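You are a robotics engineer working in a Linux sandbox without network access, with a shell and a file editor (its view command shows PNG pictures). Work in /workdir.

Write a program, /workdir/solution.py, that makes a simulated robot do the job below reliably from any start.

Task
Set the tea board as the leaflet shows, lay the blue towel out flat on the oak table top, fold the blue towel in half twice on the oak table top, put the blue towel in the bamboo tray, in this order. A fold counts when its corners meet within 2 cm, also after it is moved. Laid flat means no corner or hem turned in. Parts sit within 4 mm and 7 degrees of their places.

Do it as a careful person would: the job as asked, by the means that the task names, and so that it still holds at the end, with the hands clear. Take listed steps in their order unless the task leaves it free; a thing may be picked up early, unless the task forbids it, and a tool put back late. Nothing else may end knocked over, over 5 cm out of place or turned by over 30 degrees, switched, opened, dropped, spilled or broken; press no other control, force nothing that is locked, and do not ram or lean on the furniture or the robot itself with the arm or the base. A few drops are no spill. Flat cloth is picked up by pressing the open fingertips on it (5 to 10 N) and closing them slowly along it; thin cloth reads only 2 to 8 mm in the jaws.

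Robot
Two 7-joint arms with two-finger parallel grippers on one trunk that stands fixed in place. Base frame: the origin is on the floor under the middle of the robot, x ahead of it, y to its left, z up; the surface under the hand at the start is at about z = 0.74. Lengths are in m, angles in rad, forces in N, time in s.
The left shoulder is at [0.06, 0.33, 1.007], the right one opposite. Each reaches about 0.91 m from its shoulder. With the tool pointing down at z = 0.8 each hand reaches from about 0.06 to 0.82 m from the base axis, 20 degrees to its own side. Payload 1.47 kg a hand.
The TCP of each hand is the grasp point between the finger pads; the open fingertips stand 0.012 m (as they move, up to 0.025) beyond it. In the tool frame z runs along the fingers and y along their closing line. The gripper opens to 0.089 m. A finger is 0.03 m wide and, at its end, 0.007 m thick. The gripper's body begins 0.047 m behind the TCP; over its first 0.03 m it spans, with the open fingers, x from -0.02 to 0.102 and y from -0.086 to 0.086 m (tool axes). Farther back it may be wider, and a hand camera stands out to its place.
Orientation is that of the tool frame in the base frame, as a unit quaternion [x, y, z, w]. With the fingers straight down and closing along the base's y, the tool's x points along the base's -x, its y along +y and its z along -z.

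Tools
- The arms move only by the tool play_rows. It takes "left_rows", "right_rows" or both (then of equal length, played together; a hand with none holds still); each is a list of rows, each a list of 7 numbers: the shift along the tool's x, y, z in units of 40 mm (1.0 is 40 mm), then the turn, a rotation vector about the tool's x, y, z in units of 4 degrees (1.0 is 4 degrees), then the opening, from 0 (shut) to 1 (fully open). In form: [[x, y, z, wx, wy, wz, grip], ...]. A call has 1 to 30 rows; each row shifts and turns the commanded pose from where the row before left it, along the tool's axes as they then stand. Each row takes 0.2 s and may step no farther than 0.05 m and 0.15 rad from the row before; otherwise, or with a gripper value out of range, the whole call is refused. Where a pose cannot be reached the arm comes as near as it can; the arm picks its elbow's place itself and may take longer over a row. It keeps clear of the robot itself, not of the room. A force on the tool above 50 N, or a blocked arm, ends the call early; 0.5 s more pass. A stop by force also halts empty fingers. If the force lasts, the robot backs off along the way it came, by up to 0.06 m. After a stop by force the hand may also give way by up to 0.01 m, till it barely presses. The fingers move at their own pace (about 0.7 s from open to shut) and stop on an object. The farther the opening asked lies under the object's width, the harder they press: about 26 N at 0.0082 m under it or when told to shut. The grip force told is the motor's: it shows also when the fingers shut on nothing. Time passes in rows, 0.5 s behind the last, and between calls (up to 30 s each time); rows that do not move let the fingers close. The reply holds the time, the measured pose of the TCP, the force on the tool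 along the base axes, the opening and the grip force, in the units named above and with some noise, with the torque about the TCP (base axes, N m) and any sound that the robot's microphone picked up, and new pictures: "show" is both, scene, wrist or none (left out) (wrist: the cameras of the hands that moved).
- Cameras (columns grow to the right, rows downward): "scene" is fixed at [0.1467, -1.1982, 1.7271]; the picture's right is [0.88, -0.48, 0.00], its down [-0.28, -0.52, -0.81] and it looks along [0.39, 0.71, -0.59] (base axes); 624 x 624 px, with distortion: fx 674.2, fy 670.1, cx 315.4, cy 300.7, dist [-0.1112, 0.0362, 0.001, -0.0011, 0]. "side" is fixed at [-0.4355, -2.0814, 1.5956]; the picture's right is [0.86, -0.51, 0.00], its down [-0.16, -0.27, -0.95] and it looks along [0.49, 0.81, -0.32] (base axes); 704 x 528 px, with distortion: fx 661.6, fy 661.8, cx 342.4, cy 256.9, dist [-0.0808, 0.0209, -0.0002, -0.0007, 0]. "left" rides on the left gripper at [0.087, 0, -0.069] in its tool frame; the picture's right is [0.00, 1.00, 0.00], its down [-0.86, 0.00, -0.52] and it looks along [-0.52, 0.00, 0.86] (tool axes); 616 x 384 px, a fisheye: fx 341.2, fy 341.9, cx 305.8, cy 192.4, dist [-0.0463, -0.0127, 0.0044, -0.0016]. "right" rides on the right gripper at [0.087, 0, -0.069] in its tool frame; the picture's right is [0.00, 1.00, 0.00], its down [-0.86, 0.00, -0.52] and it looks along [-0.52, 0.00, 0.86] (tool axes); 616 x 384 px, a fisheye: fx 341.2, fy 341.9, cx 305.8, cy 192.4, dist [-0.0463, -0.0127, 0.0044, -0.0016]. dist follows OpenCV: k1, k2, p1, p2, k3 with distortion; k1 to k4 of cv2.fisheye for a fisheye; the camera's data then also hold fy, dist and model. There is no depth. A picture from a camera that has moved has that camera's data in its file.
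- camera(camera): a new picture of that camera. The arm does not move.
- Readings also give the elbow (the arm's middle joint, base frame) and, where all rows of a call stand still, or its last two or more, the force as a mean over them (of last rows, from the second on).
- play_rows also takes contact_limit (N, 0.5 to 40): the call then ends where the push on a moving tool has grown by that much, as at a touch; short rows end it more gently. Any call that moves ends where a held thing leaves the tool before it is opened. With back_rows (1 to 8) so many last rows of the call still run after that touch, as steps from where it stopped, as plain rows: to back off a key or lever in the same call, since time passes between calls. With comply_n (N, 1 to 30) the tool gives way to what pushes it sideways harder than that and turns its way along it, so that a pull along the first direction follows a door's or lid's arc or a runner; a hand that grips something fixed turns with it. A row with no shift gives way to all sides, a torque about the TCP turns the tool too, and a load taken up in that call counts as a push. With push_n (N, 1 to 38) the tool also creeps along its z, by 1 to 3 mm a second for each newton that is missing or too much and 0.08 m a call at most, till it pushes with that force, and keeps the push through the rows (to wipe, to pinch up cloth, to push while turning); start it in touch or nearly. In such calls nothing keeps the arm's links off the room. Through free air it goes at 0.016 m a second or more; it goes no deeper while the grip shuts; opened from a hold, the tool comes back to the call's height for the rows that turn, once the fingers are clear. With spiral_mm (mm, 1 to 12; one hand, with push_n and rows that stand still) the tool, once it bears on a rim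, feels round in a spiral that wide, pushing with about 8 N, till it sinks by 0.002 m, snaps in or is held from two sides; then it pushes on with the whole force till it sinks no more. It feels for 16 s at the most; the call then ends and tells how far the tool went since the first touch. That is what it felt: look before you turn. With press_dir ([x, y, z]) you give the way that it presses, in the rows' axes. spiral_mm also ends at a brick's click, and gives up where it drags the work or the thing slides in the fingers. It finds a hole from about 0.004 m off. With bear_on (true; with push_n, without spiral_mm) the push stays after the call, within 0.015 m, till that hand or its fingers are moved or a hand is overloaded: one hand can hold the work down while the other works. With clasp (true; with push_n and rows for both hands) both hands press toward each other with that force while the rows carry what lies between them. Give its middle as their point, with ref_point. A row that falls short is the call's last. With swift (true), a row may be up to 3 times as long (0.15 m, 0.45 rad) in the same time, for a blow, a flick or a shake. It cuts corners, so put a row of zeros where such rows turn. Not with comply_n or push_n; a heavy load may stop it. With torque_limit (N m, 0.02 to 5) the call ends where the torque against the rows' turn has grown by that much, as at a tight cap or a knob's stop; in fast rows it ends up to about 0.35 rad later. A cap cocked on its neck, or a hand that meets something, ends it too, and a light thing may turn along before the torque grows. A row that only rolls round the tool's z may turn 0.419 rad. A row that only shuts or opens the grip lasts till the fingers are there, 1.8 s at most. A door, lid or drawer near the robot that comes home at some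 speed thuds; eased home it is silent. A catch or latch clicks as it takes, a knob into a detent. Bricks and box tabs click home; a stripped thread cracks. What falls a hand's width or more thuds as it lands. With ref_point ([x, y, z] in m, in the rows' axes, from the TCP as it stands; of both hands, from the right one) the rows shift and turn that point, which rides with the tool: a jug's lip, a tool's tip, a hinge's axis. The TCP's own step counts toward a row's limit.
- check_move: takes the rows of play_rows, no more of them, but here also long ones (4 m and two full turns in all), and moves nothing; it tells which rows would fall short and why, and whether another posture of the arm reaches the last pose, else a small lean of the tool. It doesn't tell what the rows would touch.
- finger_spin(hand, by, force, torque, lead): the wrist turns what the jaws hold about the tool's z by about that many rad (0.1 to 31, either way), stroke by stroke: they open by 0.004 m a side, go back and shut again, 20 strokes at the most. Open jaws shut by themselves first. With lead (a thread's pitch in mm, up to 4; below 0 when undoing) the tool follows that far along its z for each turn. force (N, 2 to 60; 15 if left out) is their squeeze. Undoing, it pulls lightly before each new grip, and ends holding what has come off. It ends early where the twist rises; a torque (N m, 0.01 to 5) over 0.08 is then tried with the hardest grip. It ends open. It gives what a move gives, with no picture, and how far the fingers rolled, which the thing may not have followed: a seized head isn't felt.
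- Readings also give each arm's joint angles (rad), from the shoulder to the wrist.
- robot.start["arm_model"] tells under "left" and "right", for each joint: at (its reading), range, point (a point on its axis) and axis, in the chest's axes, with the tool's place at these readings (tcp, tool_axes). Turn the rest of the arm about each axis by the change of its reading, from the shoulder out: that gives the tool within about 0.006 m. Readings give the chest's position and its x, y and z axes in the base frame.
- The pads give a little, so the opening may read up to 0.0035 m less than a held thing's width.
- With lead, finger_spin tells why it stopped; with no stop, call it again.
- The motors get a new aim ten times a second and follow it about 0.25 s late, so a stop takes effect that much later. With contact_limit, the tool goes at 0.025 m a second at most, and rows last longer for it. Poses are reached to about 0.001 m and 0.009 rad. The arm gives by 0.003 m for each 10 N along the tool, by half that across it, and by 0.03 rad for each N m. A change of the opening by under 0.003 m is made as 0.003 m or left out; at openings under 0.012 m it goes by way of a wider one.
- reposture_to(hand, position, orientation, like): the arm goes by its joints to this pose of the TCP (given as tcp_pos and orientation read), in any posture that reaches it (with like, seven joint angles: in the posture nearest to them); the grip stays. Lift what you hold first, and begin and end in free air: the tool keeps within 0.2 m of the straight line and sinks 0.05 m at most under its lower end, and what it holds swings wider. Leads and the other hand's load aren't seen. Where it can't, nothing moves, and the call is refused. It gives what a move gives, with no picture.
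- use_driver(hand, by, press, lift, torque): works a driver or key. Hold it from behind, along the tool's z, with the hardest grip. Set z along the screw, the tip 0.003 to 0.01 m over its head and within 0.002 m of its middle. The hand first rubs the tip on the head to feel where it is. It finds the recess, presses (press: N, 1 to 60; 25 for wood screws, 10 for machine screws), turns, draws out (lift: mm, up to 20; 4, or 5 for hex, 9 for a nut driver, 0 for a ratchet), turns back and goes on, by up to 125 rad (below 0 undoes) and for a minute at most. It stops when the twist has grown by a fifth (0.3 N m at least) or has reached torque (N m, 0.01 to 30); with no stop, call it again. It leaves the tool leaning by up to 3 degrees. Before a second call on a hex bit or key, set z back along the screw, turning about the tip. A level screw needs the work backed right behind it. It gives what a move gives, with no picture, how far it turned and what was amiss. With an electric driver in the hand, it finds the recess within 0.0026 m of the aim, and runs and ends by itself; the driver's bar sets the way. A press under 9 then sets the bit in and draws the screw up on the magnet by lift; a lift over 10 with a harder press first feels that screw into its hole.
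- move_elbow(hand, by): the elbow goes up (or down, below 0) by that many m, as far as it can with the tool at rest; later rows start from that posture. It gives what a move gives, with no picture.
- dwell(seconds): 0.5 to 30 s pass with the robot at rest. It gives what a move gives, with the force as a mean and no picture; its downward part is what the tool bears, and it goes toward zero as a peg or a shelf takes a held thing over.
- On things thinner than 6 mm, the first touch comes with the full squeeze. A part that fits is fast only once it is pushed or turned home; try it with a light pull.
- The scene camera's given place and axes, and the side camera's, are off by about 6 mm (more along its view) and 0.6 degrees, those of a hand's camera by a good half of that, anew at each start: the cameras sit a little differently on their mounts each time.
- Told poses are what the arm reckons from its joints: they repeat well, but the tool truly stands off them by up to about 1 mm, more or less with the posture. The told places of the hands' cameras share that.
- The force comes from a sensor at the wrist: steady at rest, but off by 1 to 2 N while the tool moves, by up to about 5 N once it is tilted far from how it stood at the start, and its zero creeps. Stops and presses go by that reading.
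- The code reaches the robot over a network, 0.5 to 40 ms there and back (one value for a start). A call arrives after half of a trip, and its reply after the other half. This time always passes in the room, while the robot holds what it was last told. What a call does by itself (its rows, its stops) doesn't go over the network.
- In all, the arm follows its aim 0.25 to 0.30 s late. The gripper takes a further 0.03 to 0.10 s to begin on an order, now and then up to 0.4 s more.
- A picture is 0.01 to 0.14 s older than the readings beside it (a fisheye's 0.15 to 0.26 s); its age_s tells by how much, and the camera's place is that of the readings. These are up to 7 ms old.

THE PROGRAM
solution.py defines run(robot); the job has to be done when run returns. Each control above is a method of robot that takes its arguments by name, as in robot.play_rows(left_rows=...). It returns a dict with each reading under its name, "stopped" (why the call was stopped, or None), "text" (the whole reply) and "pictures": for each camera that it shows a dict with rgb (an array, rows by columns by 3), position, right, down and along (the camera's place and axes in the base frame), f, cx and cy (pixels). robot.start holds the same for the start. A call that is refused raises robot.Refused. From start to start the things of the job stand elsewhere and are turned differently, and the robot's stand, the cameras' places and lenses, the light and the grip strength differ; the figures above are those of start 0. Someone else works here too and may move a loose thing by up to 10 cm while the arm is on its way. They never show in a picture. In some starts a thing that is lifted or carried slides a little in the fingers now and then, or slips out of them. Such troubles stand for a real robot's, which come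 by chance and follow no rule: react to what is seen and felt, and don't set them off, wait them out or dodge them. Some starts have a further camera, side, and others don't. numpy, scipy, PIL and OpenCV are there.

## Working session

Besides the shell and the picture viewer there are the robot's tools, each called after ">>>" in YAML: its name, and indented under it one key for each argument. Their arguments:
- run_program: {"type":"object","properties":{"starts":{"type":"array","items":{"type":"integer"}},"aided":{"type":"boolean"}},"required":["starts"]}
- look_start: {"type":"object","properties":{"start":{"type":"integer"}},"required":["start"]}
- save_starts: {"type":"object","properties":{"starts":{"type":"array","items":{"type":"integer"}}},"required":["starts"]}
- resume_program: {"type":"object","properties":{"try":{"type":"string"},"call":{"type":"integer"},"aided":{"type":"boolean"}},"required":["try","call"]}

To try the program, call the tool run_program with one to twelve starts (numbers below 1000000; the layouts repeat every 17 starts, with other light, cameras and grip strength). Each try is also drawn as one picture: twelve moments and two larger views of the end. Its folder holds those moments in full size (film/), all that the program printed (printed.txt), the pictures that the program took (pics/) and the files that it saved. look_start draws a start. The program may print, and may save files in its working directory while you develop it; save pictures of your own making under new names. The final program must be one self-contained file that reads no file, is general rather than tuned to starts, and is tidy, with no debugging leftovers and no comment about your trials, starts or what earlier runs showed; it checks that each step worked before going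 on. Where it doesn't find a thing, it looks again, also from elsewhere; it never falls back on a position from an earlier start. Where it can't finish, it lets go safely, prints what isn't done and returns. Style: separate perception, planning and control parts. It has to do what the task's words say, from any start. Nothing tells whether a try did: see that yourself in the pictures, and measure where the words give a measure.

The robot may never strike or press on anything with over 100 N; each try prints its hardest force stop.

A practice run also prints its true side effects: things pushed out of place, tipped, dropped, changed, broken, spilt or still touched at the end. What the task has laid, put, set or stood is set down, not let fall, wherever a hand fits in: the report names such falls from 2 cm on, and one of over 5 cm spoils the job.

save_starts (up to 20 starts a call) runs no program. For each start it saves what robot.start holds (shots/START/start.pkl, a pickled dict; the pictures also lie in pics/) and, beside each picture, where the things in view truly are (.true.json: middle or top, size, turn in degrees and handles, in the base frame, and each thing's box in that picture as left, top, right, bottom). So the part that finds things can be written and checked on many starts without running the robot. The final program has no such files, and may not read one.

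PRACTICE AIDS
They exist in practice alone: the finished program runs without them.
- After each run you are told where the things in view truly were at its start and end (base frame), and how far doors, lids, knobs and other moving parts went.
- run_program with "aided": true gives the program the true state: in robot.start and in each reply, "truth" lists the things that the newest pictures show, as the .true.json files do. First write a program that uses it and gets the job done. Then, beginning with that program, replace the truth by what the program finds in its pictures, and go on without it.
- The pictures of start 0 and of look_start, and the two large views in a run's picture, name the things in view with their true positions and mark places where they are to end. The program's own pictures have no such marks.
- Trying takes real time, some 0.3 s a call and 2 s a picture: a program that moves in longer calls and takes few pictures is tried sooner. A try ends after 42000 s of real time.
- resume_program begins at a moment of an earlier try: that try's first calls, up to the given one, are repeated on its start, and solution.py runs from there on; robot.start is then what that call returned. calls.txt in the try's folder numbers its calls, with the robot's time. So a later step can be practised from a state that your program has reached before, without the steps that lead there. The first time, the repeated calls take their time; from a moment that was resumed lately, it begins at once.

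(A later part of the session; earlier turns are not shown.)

View /tmp/a.png

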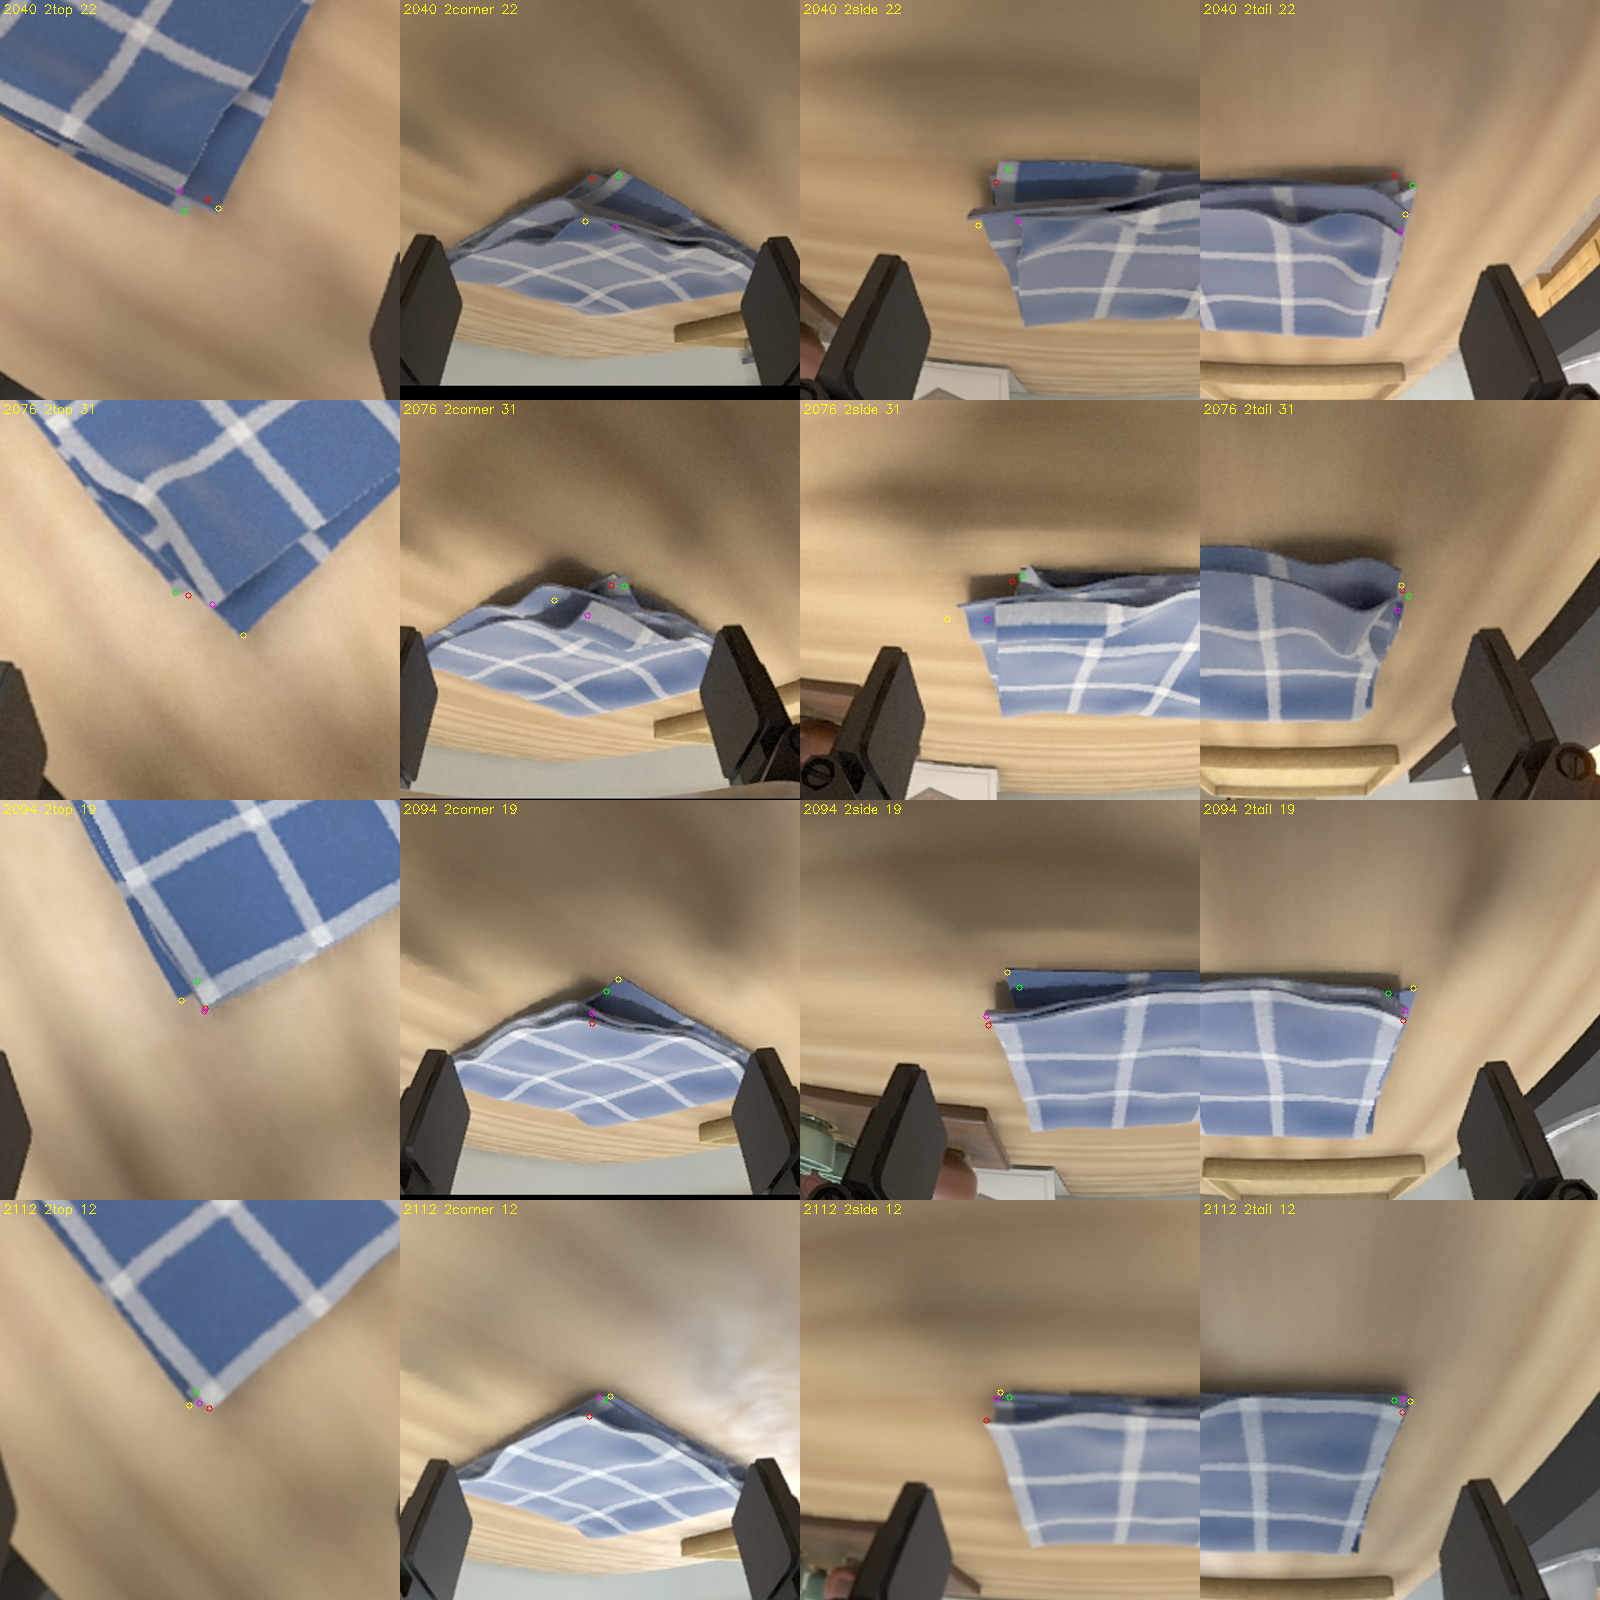

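View /tmp/b.png

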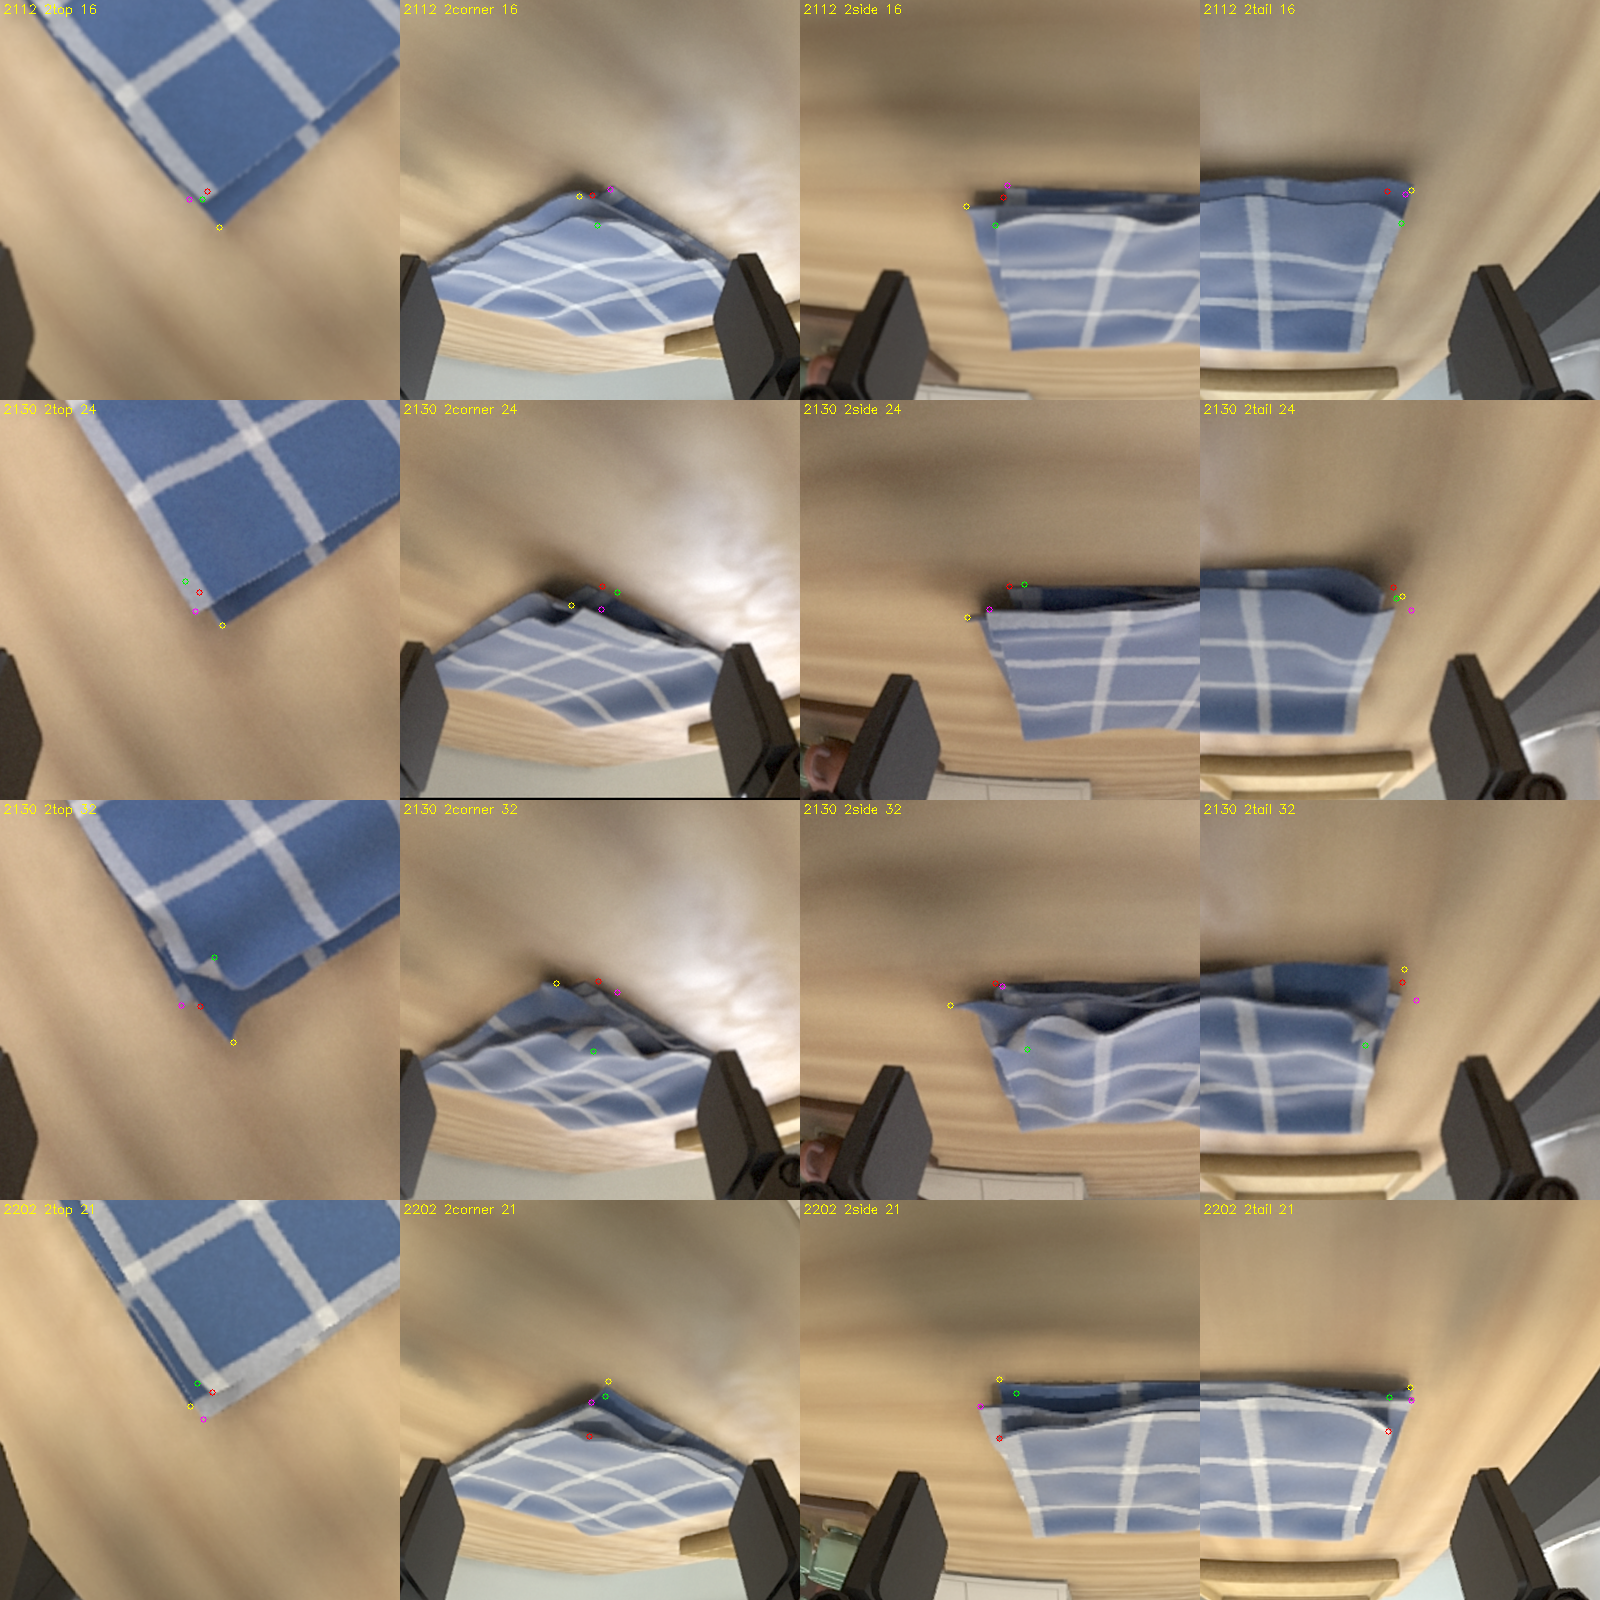

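```bash
cd /workdir; wc -l parts/*.py; tail -n 40 runs/045_start2058/log.txt
```

```text
    16 parts/00_head.py
    87 parts/10_geometry.py
    72 parts/20_view.py
   275 parts/22_tea_sight.py
    90 parts/24_table_sight.py
    61 parts/25_tray_sight.py
   190 parts/26_cloth_sight.py
   168 parts/40_plan.py
   523 parts/44_cloth_plan.py
   142 parts/50_control.py
    70 parts/60_station.py
   311 parts/70_tea.py
   180 parts/75_cloth_hands.py
   247 parts/80_towel.py
  2432 total
   board 0.2 0.73
   lower: ended [-0.5 -0.5  2.7]
   lower: ended [0.2 0.6 2.6]
   lower: ended [ 0.4 -0.   2.7]
   lower: ended [0.  0.2 2.6]
   lower: ended [-0.7 -0.3  2.5]
   board 0.1 0.79
   board 1.3 0.92
   board 1.3 0.97
   board 0.7 1.0
   board 4.2 0.97
   board 1.9 0.99
   board 1.2 0.93
   board 2.1 0.95
   board 0.5 1.0
   board 3.3 0.96
   board 1.7 1.0
   board 0.6 0.97
   board 1.7 0.96
   board 1.2 1.0
   board 3.5 0.97
   board 2.0 0.99
   board 1.1 0.92
   board 1.3 0.97
   board 0.5 1.0
   board 4.4 0.97
   board 2.1 1.0
   board 0.8 0.93
   board 1.3 0.98
   board 0.8 1.0
   board 4.0 0.96
   board 1.8 1.0
   board 0.7 0.91
   board 2.0 0.95
   board 0.8 1.0
   board 3.4 0.96
   board 2.2 1.0

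FAILED Unfinished('the lid is not in its place')
real 826.534670829773
```

```bash
cd /workdir; cat parts/70_tea.py
```

```text
# ---------------------------------------------------------------- the job: the tea set

class TeaSet:
    """As the leaflet shows: the teapot in the big ring, with its spout to the left when seen
    from it toward the cups; then the infuser in it, the lid on that, and a cup in each small ring."""

    HAND = "right"
    LOOKOUTS = ((0.41, 0.02), (0.41, -0.36), (0.3, -0.2), (0.33, 0.1), (0.48, -0.52), (0.55, -0.15))
    FOOT_OVER_BOARD = {POT: 0.0, INFUSER: 0.028, LID: 0.059, CUP: 0.0}
    SEATED = 0.0025         # a part that stops higher than this over its seat has landed on an edge
    TRIES = 6

    def __init__(self, station):
        self.station, self.arms = station, station.arms
        self.board = None
        self.loose, self.placed = [], []
        self.towel = np.zeros((0, 3))
        self.doubted = np.zeros(3)

    def run(self):
        for hand in SHOULDER:
            self.arms.reposture(hand, self.station.home(hand))
        self.survey(self.calibrate())
        for kind in (POT, INFUSER, LID):
            self.set_part(kind, POT_SEAT)
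        for seat in sorted(CUP_SEATS, key=lambda seat: -self.board.point(seat)[0]):
            self.set_part(CUP, seat)

    # -- finding things

    def lookout(self, index):
        place = at(self.LOOKOUTS[index], self.station.z)
        pose = looking_at(place, 0.43, allowed_yaw(self.HAND, place, 0.0), 0.42)
        return self.station.look_from(self.HAND, pose, MAX_OPENING)

    def find_board(self):
        views = []
        for index in range(len(self.LOOKOUTS)):
            views.append(self.lookout(index))
            found = [find_board(view, self.station.z, MAP_LOW, MAP_HIGH) for view in views[-2:] if index > 0]
            if any(found):
                self.board = max(filter(None, found), key=lambda board: board.quality)
                return views
        raise Unfinished("the tea board was not found")

    def calibrate(self):
        """Looks at the board from all round, to learn how the camera sits on the hand.
        Returns the views from the lookouts."""
        for _ in range(3):
            far = self.find_board()
            middle = self.board.point((0, 0))
            stands = ((allowed_yaw(self.HAND, middle, 0.0), 0.27, 0.0), (-1.57, 0.24, 0.3), (-3.14, 0.3, 0.6), (-4.6, 0.24, 0.1))
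            near = [self.station.look_from(self.HAND, looking_at(middle, distance, yaw, tilt), ceiling=0.12)
                    for yaw, distance, tilt in stands]
            mount, board = calibrate(near + far[-2:], self.board)
            if all(fit_board([view], board).quality > 0.55 for view in near):
                self.station.mounts[self.HAND], self.board = mount, board
                for view in far:
                    view.remount(mount)
                return far
        raise Unfinished("the tea board could not be measured")

    def survey(self, views=()):
        """Finds the loose parts afresh, from more places as long as some are missing."""
        views, self.loose = list(views), []
        for index in range(len(self.LOOKOUTS)):
            if index >= len(views):
                views.append(self.lookout(index))
                self.follow_board(views[index])
            self.station.table.add(views[index], self.station.z)
            self.station.table.add_under(board_points(self.board))
            self.note_parts(views[index])
            if index > 0 and not any(self.missing(kind) for kind in self.FOOT_OVER_BOARD):
                break
        self.towel = towel_points(views, self.station.z)
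        self.station.table.add_under(np.vstack([self.towel] + [body_points(thing) for thing in self.loose]))
        for pot in (thing for thing in self.loose if thing.kind is POT):
            pot.spout, _ = find_spout(views, pot.foot)

    def missing(self, kind, among=None):
        among = self.loose + self.placed if among is None else among
        return (4 if kind is CUP else 1) - sum(thing.kind is kind for thing in among)

    def note_parts(self, view):
        """Adds what the view shows to the loose parts; of two at one place, the clearer is kept."""
        surface = ndimage.binary_dilation(self.station.table.surface(), np.ones((9, 9)))
        things = list(self.loose)
        for kind in (kind for kind in self.FOOT_OVER_BOARD if self.missing(kind, self.placed)):
            for thing in find_parts(view, kind, self.station.z, MAP_LOW, MAP_HIGH, 6):
                if self.over_board(thing.foot):
                    top = view.slide_to(thing.foot + kind.height * UP, self.station.z + BOARD_TOP + kind.height)
                    thing = fit_part(view, kind, top - kind.height * UP)
                if surface[map_cells(thing.foot)]:
                    thing.quality += 0.3 * (kind is POT) - 0.3 * norm(thing.foot[:2] - view.place[:2])
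                    things.append(thing)
        self.loose = []
        for thing in sorted(things, key=lambda thing: -thing.quality):
            apart = all(norm((thing.foot - other.foot)[:2]) > 0.6 * (thing.kind.radius + other.kind.radius)
                        for other in self.loose + self.placed)
            if apart and self.missing(thing.kind):
                self.loose.append(thing)

    def over_board(self, place):
        return bool(np.all(abs(turned(place[:2] - self.board.middle[:2], -self.board.yaw)) < BOARD_SIZE / 2))

    def free_rings(self, but=None):
        """The rings that nothing hides, leaving out the one at the place but."""
        hidden = [thing.foot for thing in self.placed] + ([] if but is None else [but])
        return [ring for ring in RINGS if all(norm((self.board.point(ring[0]) - h)[:2]) > 0.02 for h in hidden)]

    def follow_board(self, view, but=None):
        """Measures the board anew, and tells if it has been moved; what stands on it has gone along."""
        rings = self.free_rings(but)
        here = fit_board([view], self.board, rings)
        found = here if here.quality > 0.45 else find_board(view, self.station.z, MAP_LOW, MAP_HIGH, rings)
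        if found is None or (found is not here and found.quality < here.quality + 0.2):
            return False
        found.yaw = self.board.yaw + wrap(found.yaw - self.board.yaw, math.pi)
        shift = max(norm(found.point(seat) - self.board.point(seat)) for seat, _, _ in RINGS)
        print("   board", round(shift * 1000, 1), round(found.quality, 2))
        if norm(view.place - found.middle) > 0.3 and shift < 0.012:
            return False
        for thing in self.placed:
            local = turned(thing.foot[:2] - self.board.middle[:2], -self.board.yaw)
            thing.foot = at(found.point(local), thing.foot[2])
            thing.spout += found.yaw - self.board.yaw
        self.board = found
        return shift > 0.005

    def clutter(self, but=None):
        things = [body_points(thing) for thing in self.loose + self.placed if thing is not but]
        return np.vstack(things + [board_points(self.board), self.towel, self.station.table.backdrop(self.station.z)])

    def seat_of(self, kind, local):
        if kind in (INFUSER, LID):
            return at(self.placed[-1].foot, self.board.point(local)[2] + self.FOOT_OVER_BOARD[kind])
        return self.board.point(local)

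    def hover(self, thing, yaw):
        back = 0.04 * heading(yaw) if thing.kind is POT else np.zeros(2)
        pose = Pose(thing.foot + at(-back, thing.kind.height + 0.06), yaw)
        self.station.travel({self.HAND: pose}, {self.HAND: approach_opening(thing.kind)}, rest=2, ceiling=0.15)
        self.station.swing_elbow_out(self.HAND)
        return self.station.view(self.HAND)

    def refind(self, thing, view, least=0.45):
        """Measures a part anew, if it is still near where it was."""
        found = fit_part(view, thing.kind, thing.foot)
        if found.quality < least:
            near = find_parts(view, thing.kind, thing.foot[2], thing.foot[:2] - 0.12, thing.foot[:2] + 0.12)
            others = [other for other in self.loose + self.placed if other is not thing and other.kind is thing.kind]
            near = [t for t in near if all(norm((t.foot - other.foot)[:2]) > 0.025 for other in others)]
            found = min(near, key=lambda t: norm(t.foot - thing.foot), default=None)
        thing.quality = found.quality if found else 0.0
        if found:
            thing.foot = found.foot
        return found is not None

    def measure_pot(self, pot):
        """Tells the spout from the handle, from the side."""
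        for _ in range(3):
            low, high = yaw_range(self.HAND, pot.foot)
            yaws = [yaw for yaw in wrap(pot.spout) + math.pi * np.arange(-2.5, 2) if low <= yaw <= high]
            yaw = min(yaws, key=lambda yaw: abs(yaw - self.arms.pose(self.HAND).yaw))
            view = self.station.look_from(self.HAND, looking_at(pot.foot + 0.04 * UP, 0.22, yaw, -0.15), ceiling=0.15)
            if not self.refind(pot, view):
                return False
            pot.spout, margin = find_spout([view], pot.foot)
            if margin > 0.08 and abs(wrap(pot.spout - yaw - math.pi / 2, math.pi)) < 0.7:
                return True
        return False

    # -- moving them

    def set_part(self, kind, local):
        for _ in range(self.TRIES):
            things = [thing for thing in self.loose if thing.kind is kind]
            if things:
                thing = min(things, key=lambda thing: norm(thing.foot - self.board.point(local)))
                if self.take_and_set(thing, local):
                    self.loose.remove(thing)
                    self.placed.append(thing)
                    return
                if thing.quality > 0:
                    continue
            self.survey()
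        raise Unfinished(f"the {kind.name} is not in its place")

    def take_and_set(self, thing, local):
        """One try; a part that doesn't sit is taken back to where it stood.
        If the try fails, thing.quality tells whether the thing's place is still known."""
        kind = thing.kind
        if kind is POT and not self.measure_pot(thing):
            return False
        take, put = plan_grip(self.HAND, thing, self.seat_of(kind, local), self.board.yaw + math.pi / 2,
                              self.clutter(but=thing), self.arms.pose(self.HAND).yaw)
        before = thing.foot
        if not self.refind(thing, self.hover(thing, take)) or norm(thing.foot - before) > 0.012:
            return False
        if not self.grip(thing, take):
            return False
        origin, gap = thing.foot, self.deliver(thing, local, put)
        if gap is not None:
            self.let_go(kind)
            if self.is_seated(thing, local, sure=gap < self.SEATED):
                return True
            if not (thing.quality > 0 and self.grip(thing, self.arms.pose(self.HAND).yaw)):
                return False
        if self.holds(kind) and self.carry(thing, origin, take):
            self.lower(holding(kind, origin, take))
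        self.let_go(kind)
        thing.quality = 0.0
        return False

    def has_gone(self, thing):
        """A last look from just over a part. What it doubts twice at the same place is there after all."""
        last = fit_part(self.station.view(self.HAND), thing.kind, thing.foot)
        print("   last look", thing.kind.name, np.round((last.foot - thing.foot) * 1000, 1), round(last.quality, 2))
        if (last.quality > 0.3 and norm(last.foot - thing.foot) < 0.003) or norm(thing.foot - self.doubted) < 0.003:
            return False
        self.doubted = thing.foot
        return True

    def grip(self, thing, yaw):
        kind = thing.kind
        pose = holding(kind, thing.foot, yaw)
        over = pose.shifted(UP * (kind.height - kind.grip_height + 0.004))
        if self.arms.go(self.HAND, over.at_height(self.arms.pose(self.HAND).p[2]), over, rest=2, speed=0.15):
            if self.has_gone(thing):
                return False
            self.arms.go(self.HAND, pose, speed=0.025, contact_limit=7)
        if norm(self.arms.pose(self.HAND).p - pose.p) < 0.004:
            self.arms.jaws({self.HAND: max(0.0, kind.grip_width - 0.012)})
            if self.holds(kind):
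                return True
        self.let_go(kind)
        return False

    def holds(self, kind):
        return abs(self.arms.opening(self.HAND) - kind.grip_width + 0.001) < 0.005

    def deliver(self, thing, local, yaw):
        """Carries a held part to its seat, also if that has moved, and lowers it there.
        Returns how far above the seat it stopped, or None."""
        kind, start = thing.kind, self.arms.pose(self.HAND)
        spout_offset, in_hand = thing.spout - start.yaw, start.p[2] - thing.foot[2]
        for _ in range(3):
            if kind is POT:
                yaw += wrap(self.board.yaw + math.pi / 2 - spout_offset - yaw)
            if not self.carry(thing, self.seat_of(kind, local), yaw):
                return None
            if self.follow_board(self.station.view(self.HAND), but=thing.foot):
                continue
            thing.foot, thing.spout = self.seat_of(kind, local), yaw + spout_offset
            fingers_on_pot = 0.008 if kind is INFUSER else 0.0
            gap = self.feel_into_seat(Pose(thing.foot + (in_hand + fingers_on_pot) * UP, yaw))
            return gap if self.holds(kind) else None
        return None

    def carry(self, thing, seat, yaw):
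        """Brings a held part to just over a seat; False if it did not get there."""
        kind, start = thing.kind, self.arms.pose(self.HAND)
        clutter, in_hand = self.clutter(but=thing), holding(kind, np.zeros(3), yaw).p
        radius = 0.08 if kind is POT else max(kind.radius, kind.grip_width / 2 + 0.013) + 0.007
        end = seat + (0.052 if kind is INFUSER else 0.024) * UP
        way = plan_carry(start.p - in_hand, end, radius, clutter, self.station.table.surface())
        lengths = np.cumsum([1e-6] + [norm((b - a)[:2]) + 1e-6 for a, b in zip(way, way[1:])])
        poses = [holding(kind, foot, start.yaw + share * (yaw - start.yaw))
                 for foot, share in zip(way, (lengths - lengths[0]) / (lengths[-1] - lengths[0]))]
        poses = keep_clear(poses, kind.grip_width, clutter) + [holding(kind, end, yaw)]
        arrived = self.arms.go(self.HAND, *poses, speed=0.16, rest=2)
        thing.foot = self.arms.pose(self.HAND).p - in_hand
        return arrived and self.holds(kind)

    def lower(self, goal, over=0.0):
        """Lowers the hand until its load touches; returns how far above the goal that was."""
        here = self.arms.pose(self.HAND)
        over = goal.at_height(max(here.p[2], goal.p[2] + over))
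        self.arms.go(self.HAND, here.at_height(over.p[2]), over, rest=1, speed=0.05)
        self.arms.go(self.HAND, goal.shifted(-0.005 * UP), speed=0.015, contact_limit=3)
        print("   lower: ended", np.round((self.arms.pose(self.HAND).p - goal.p) * 1000, 1))
        return self.arms.pose(self.HAND).p[2] - goal.p[2]

    def feel_into_seat(self, goal):
        """Lowers a part; if it lands on an edge, tries a little to each side."""
        tries = [(self.lower(goal), goal)]
        for side in spokes(4):
            if tries[-1][0] < self.SEATED:
                break
            beside = goal.shifted(at(0.0016 * side, 0.0))
            tries.append((self.lower(beside, tries[-1][0] + 0.002), beside))
        gap, best = min(tries, key=lambda tried: tried[0])
        return gap if best is tries[-1][1] else self.lower(best, tries[-1][0] + 0.002)

    def let_go(self, kind):
        self.arms.jaws({self.HAND: approach_opening(kind)})
        here = self.arms.pose(self.HAND)
        self.arms.go(self.HAND, here.shifted(UP * (kind.height - kind.grip_height + 0.01)), speed=0.1)

    def is_seated(self, thing, local, sure):
        """Looks at a part that was set down; unless it was felt to sit, the picture has to be clear."""
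        view = self.hover(thing, self.arms.pose(self.HAND).yaw)
        self.follow_board(view, but=thing.foot)
        seat = self.seat_of(thing.kind, local)
        if not self.refind(thing, view, 0.25 if sure else 0.45):
            return False
        print("   seated:", thing.kind.name, np.round((thing.foot - seat) * 1000, 1), round(thing.quality, 2))
        miss, upright = norm((thing.foot - seat)[:2]), thing.kind is not CUP or thing.quality > 0.6
        return miss < 0.004 and upright if sure else miss < 0.002 and thing.quality > 0.8
```

```bash
cd /workdir; head -n 75 runs/045_start2058/log.txt; ls runs/045_start2058 | head; ls runs/045_start2058/pics | wc -l; grep -h "lower: ended" runs/045_start20{40,76,94}/log.txt | head -30
```

```text
   last look teapot [ 0.4 -0.   0. ] 0.96
   board 2.1 0.51
   lower: ended [ 0.  -0.4  0.2]
   board 0.9 0.73
   seated: teapot [ 0.4 -0.9  0. ] 0.98
   last look infuser [-0.8  0.2  0. ] 0.89
   board 1.1 0.75
   lower: ended [-0.1  0.6  0.1]
   board 0.3 0.73
   seated: infuser [-0.4  0.6  0. ] 0.85
   last look lid [ 0.6 -0.2  0. ] 0.71
   board 0.2 0.73
   lower: ended [-0.5 -0.5  2.7]
   lower: ended [0.2 0.6 2.6]
   lower: ended [ 0.4 -0.   2.7]
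   lower: ended [0.  0.2 2.6]
   lower: ended [-0.7 -0.3  2.5]
   board 0.1 0.79
   board 1.3 0.92
   board 1.3 0.97
   board 0.7 1.0
   board 4.2 0.97
   board 1.9 0.99
   board 1.2 0.93
   board 2.1 0.95
   board 0.5 1.0
   board 3.3 0.96
   board 1.7 1.0
   board 0.6 0.97
   board 1.7 0.96
   board 1.2 1.0
   board 3.5 0.97
   board 2.0 0.99
   board 1.1 0.92
   board 1.3 0.97
   board 0.5 1.0
   board 4.4 0.97
   board 2.1 1.0
   board 0.8 0.93
   board 1.3 0.98
   board 0.8 1.0
   board 4.0 0.96
   board 1.8 1.0
   board 0.7 0.91
   board 2.0 0.95
   board 0.8 1.0
   board 3.4 0.96
   board 2.2 1.0

FAILED Unfinished('the lid is not in its place')
real 826.534670829773
calls.txt
film
film.png
log.txt
pics
printed.txt
solution.py
trace.txt
173
   lower: ended [0.5 0.1 1. ]
   lower: ended [-0.2  0.2 -0.5]
   lower: ended [0.3 0.3 0.3]
   lower: ended [ 0.6  0.6 -0.1]
   lower: ended [0.2 0.7 0. ]
   lower: ended [ 0.2  0.1 -0.4]
   lower: ended [ 0.4 -0.3 -0.2]
   lower: ended [-0.1 -0.6 -0.2]
   lower: ended [0.9 0.1 0.1]
   lower: ended [-0.2  0.2 -0.4]
   lower: ended [ 0.2 -0.3  3. ]
   lower: ended [ 0.3 -0.3  4.2]
   lower: ended [-0.1  0.6  0.2]
   lower: ended [ 0.6  0.3 -0.2]
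   lower: ended [-0.5  0.  -0.1]
   lower: ended [-0.1  0.2  1.7]
   lower: ended [ 0.  -0.1  2.3]
   lower: ended [ 0.5 -0.6  0.1]
   lower: ended [-0.3  0.2 -0.6]
   lower: ended [-0.   0.1 -0.1]
   lower: ended [0.4 0.2 1.4]
   lower: ended [ 0.4  0.  -2.9]
   lower: ended [-0.2 -0.1  2.3]
```

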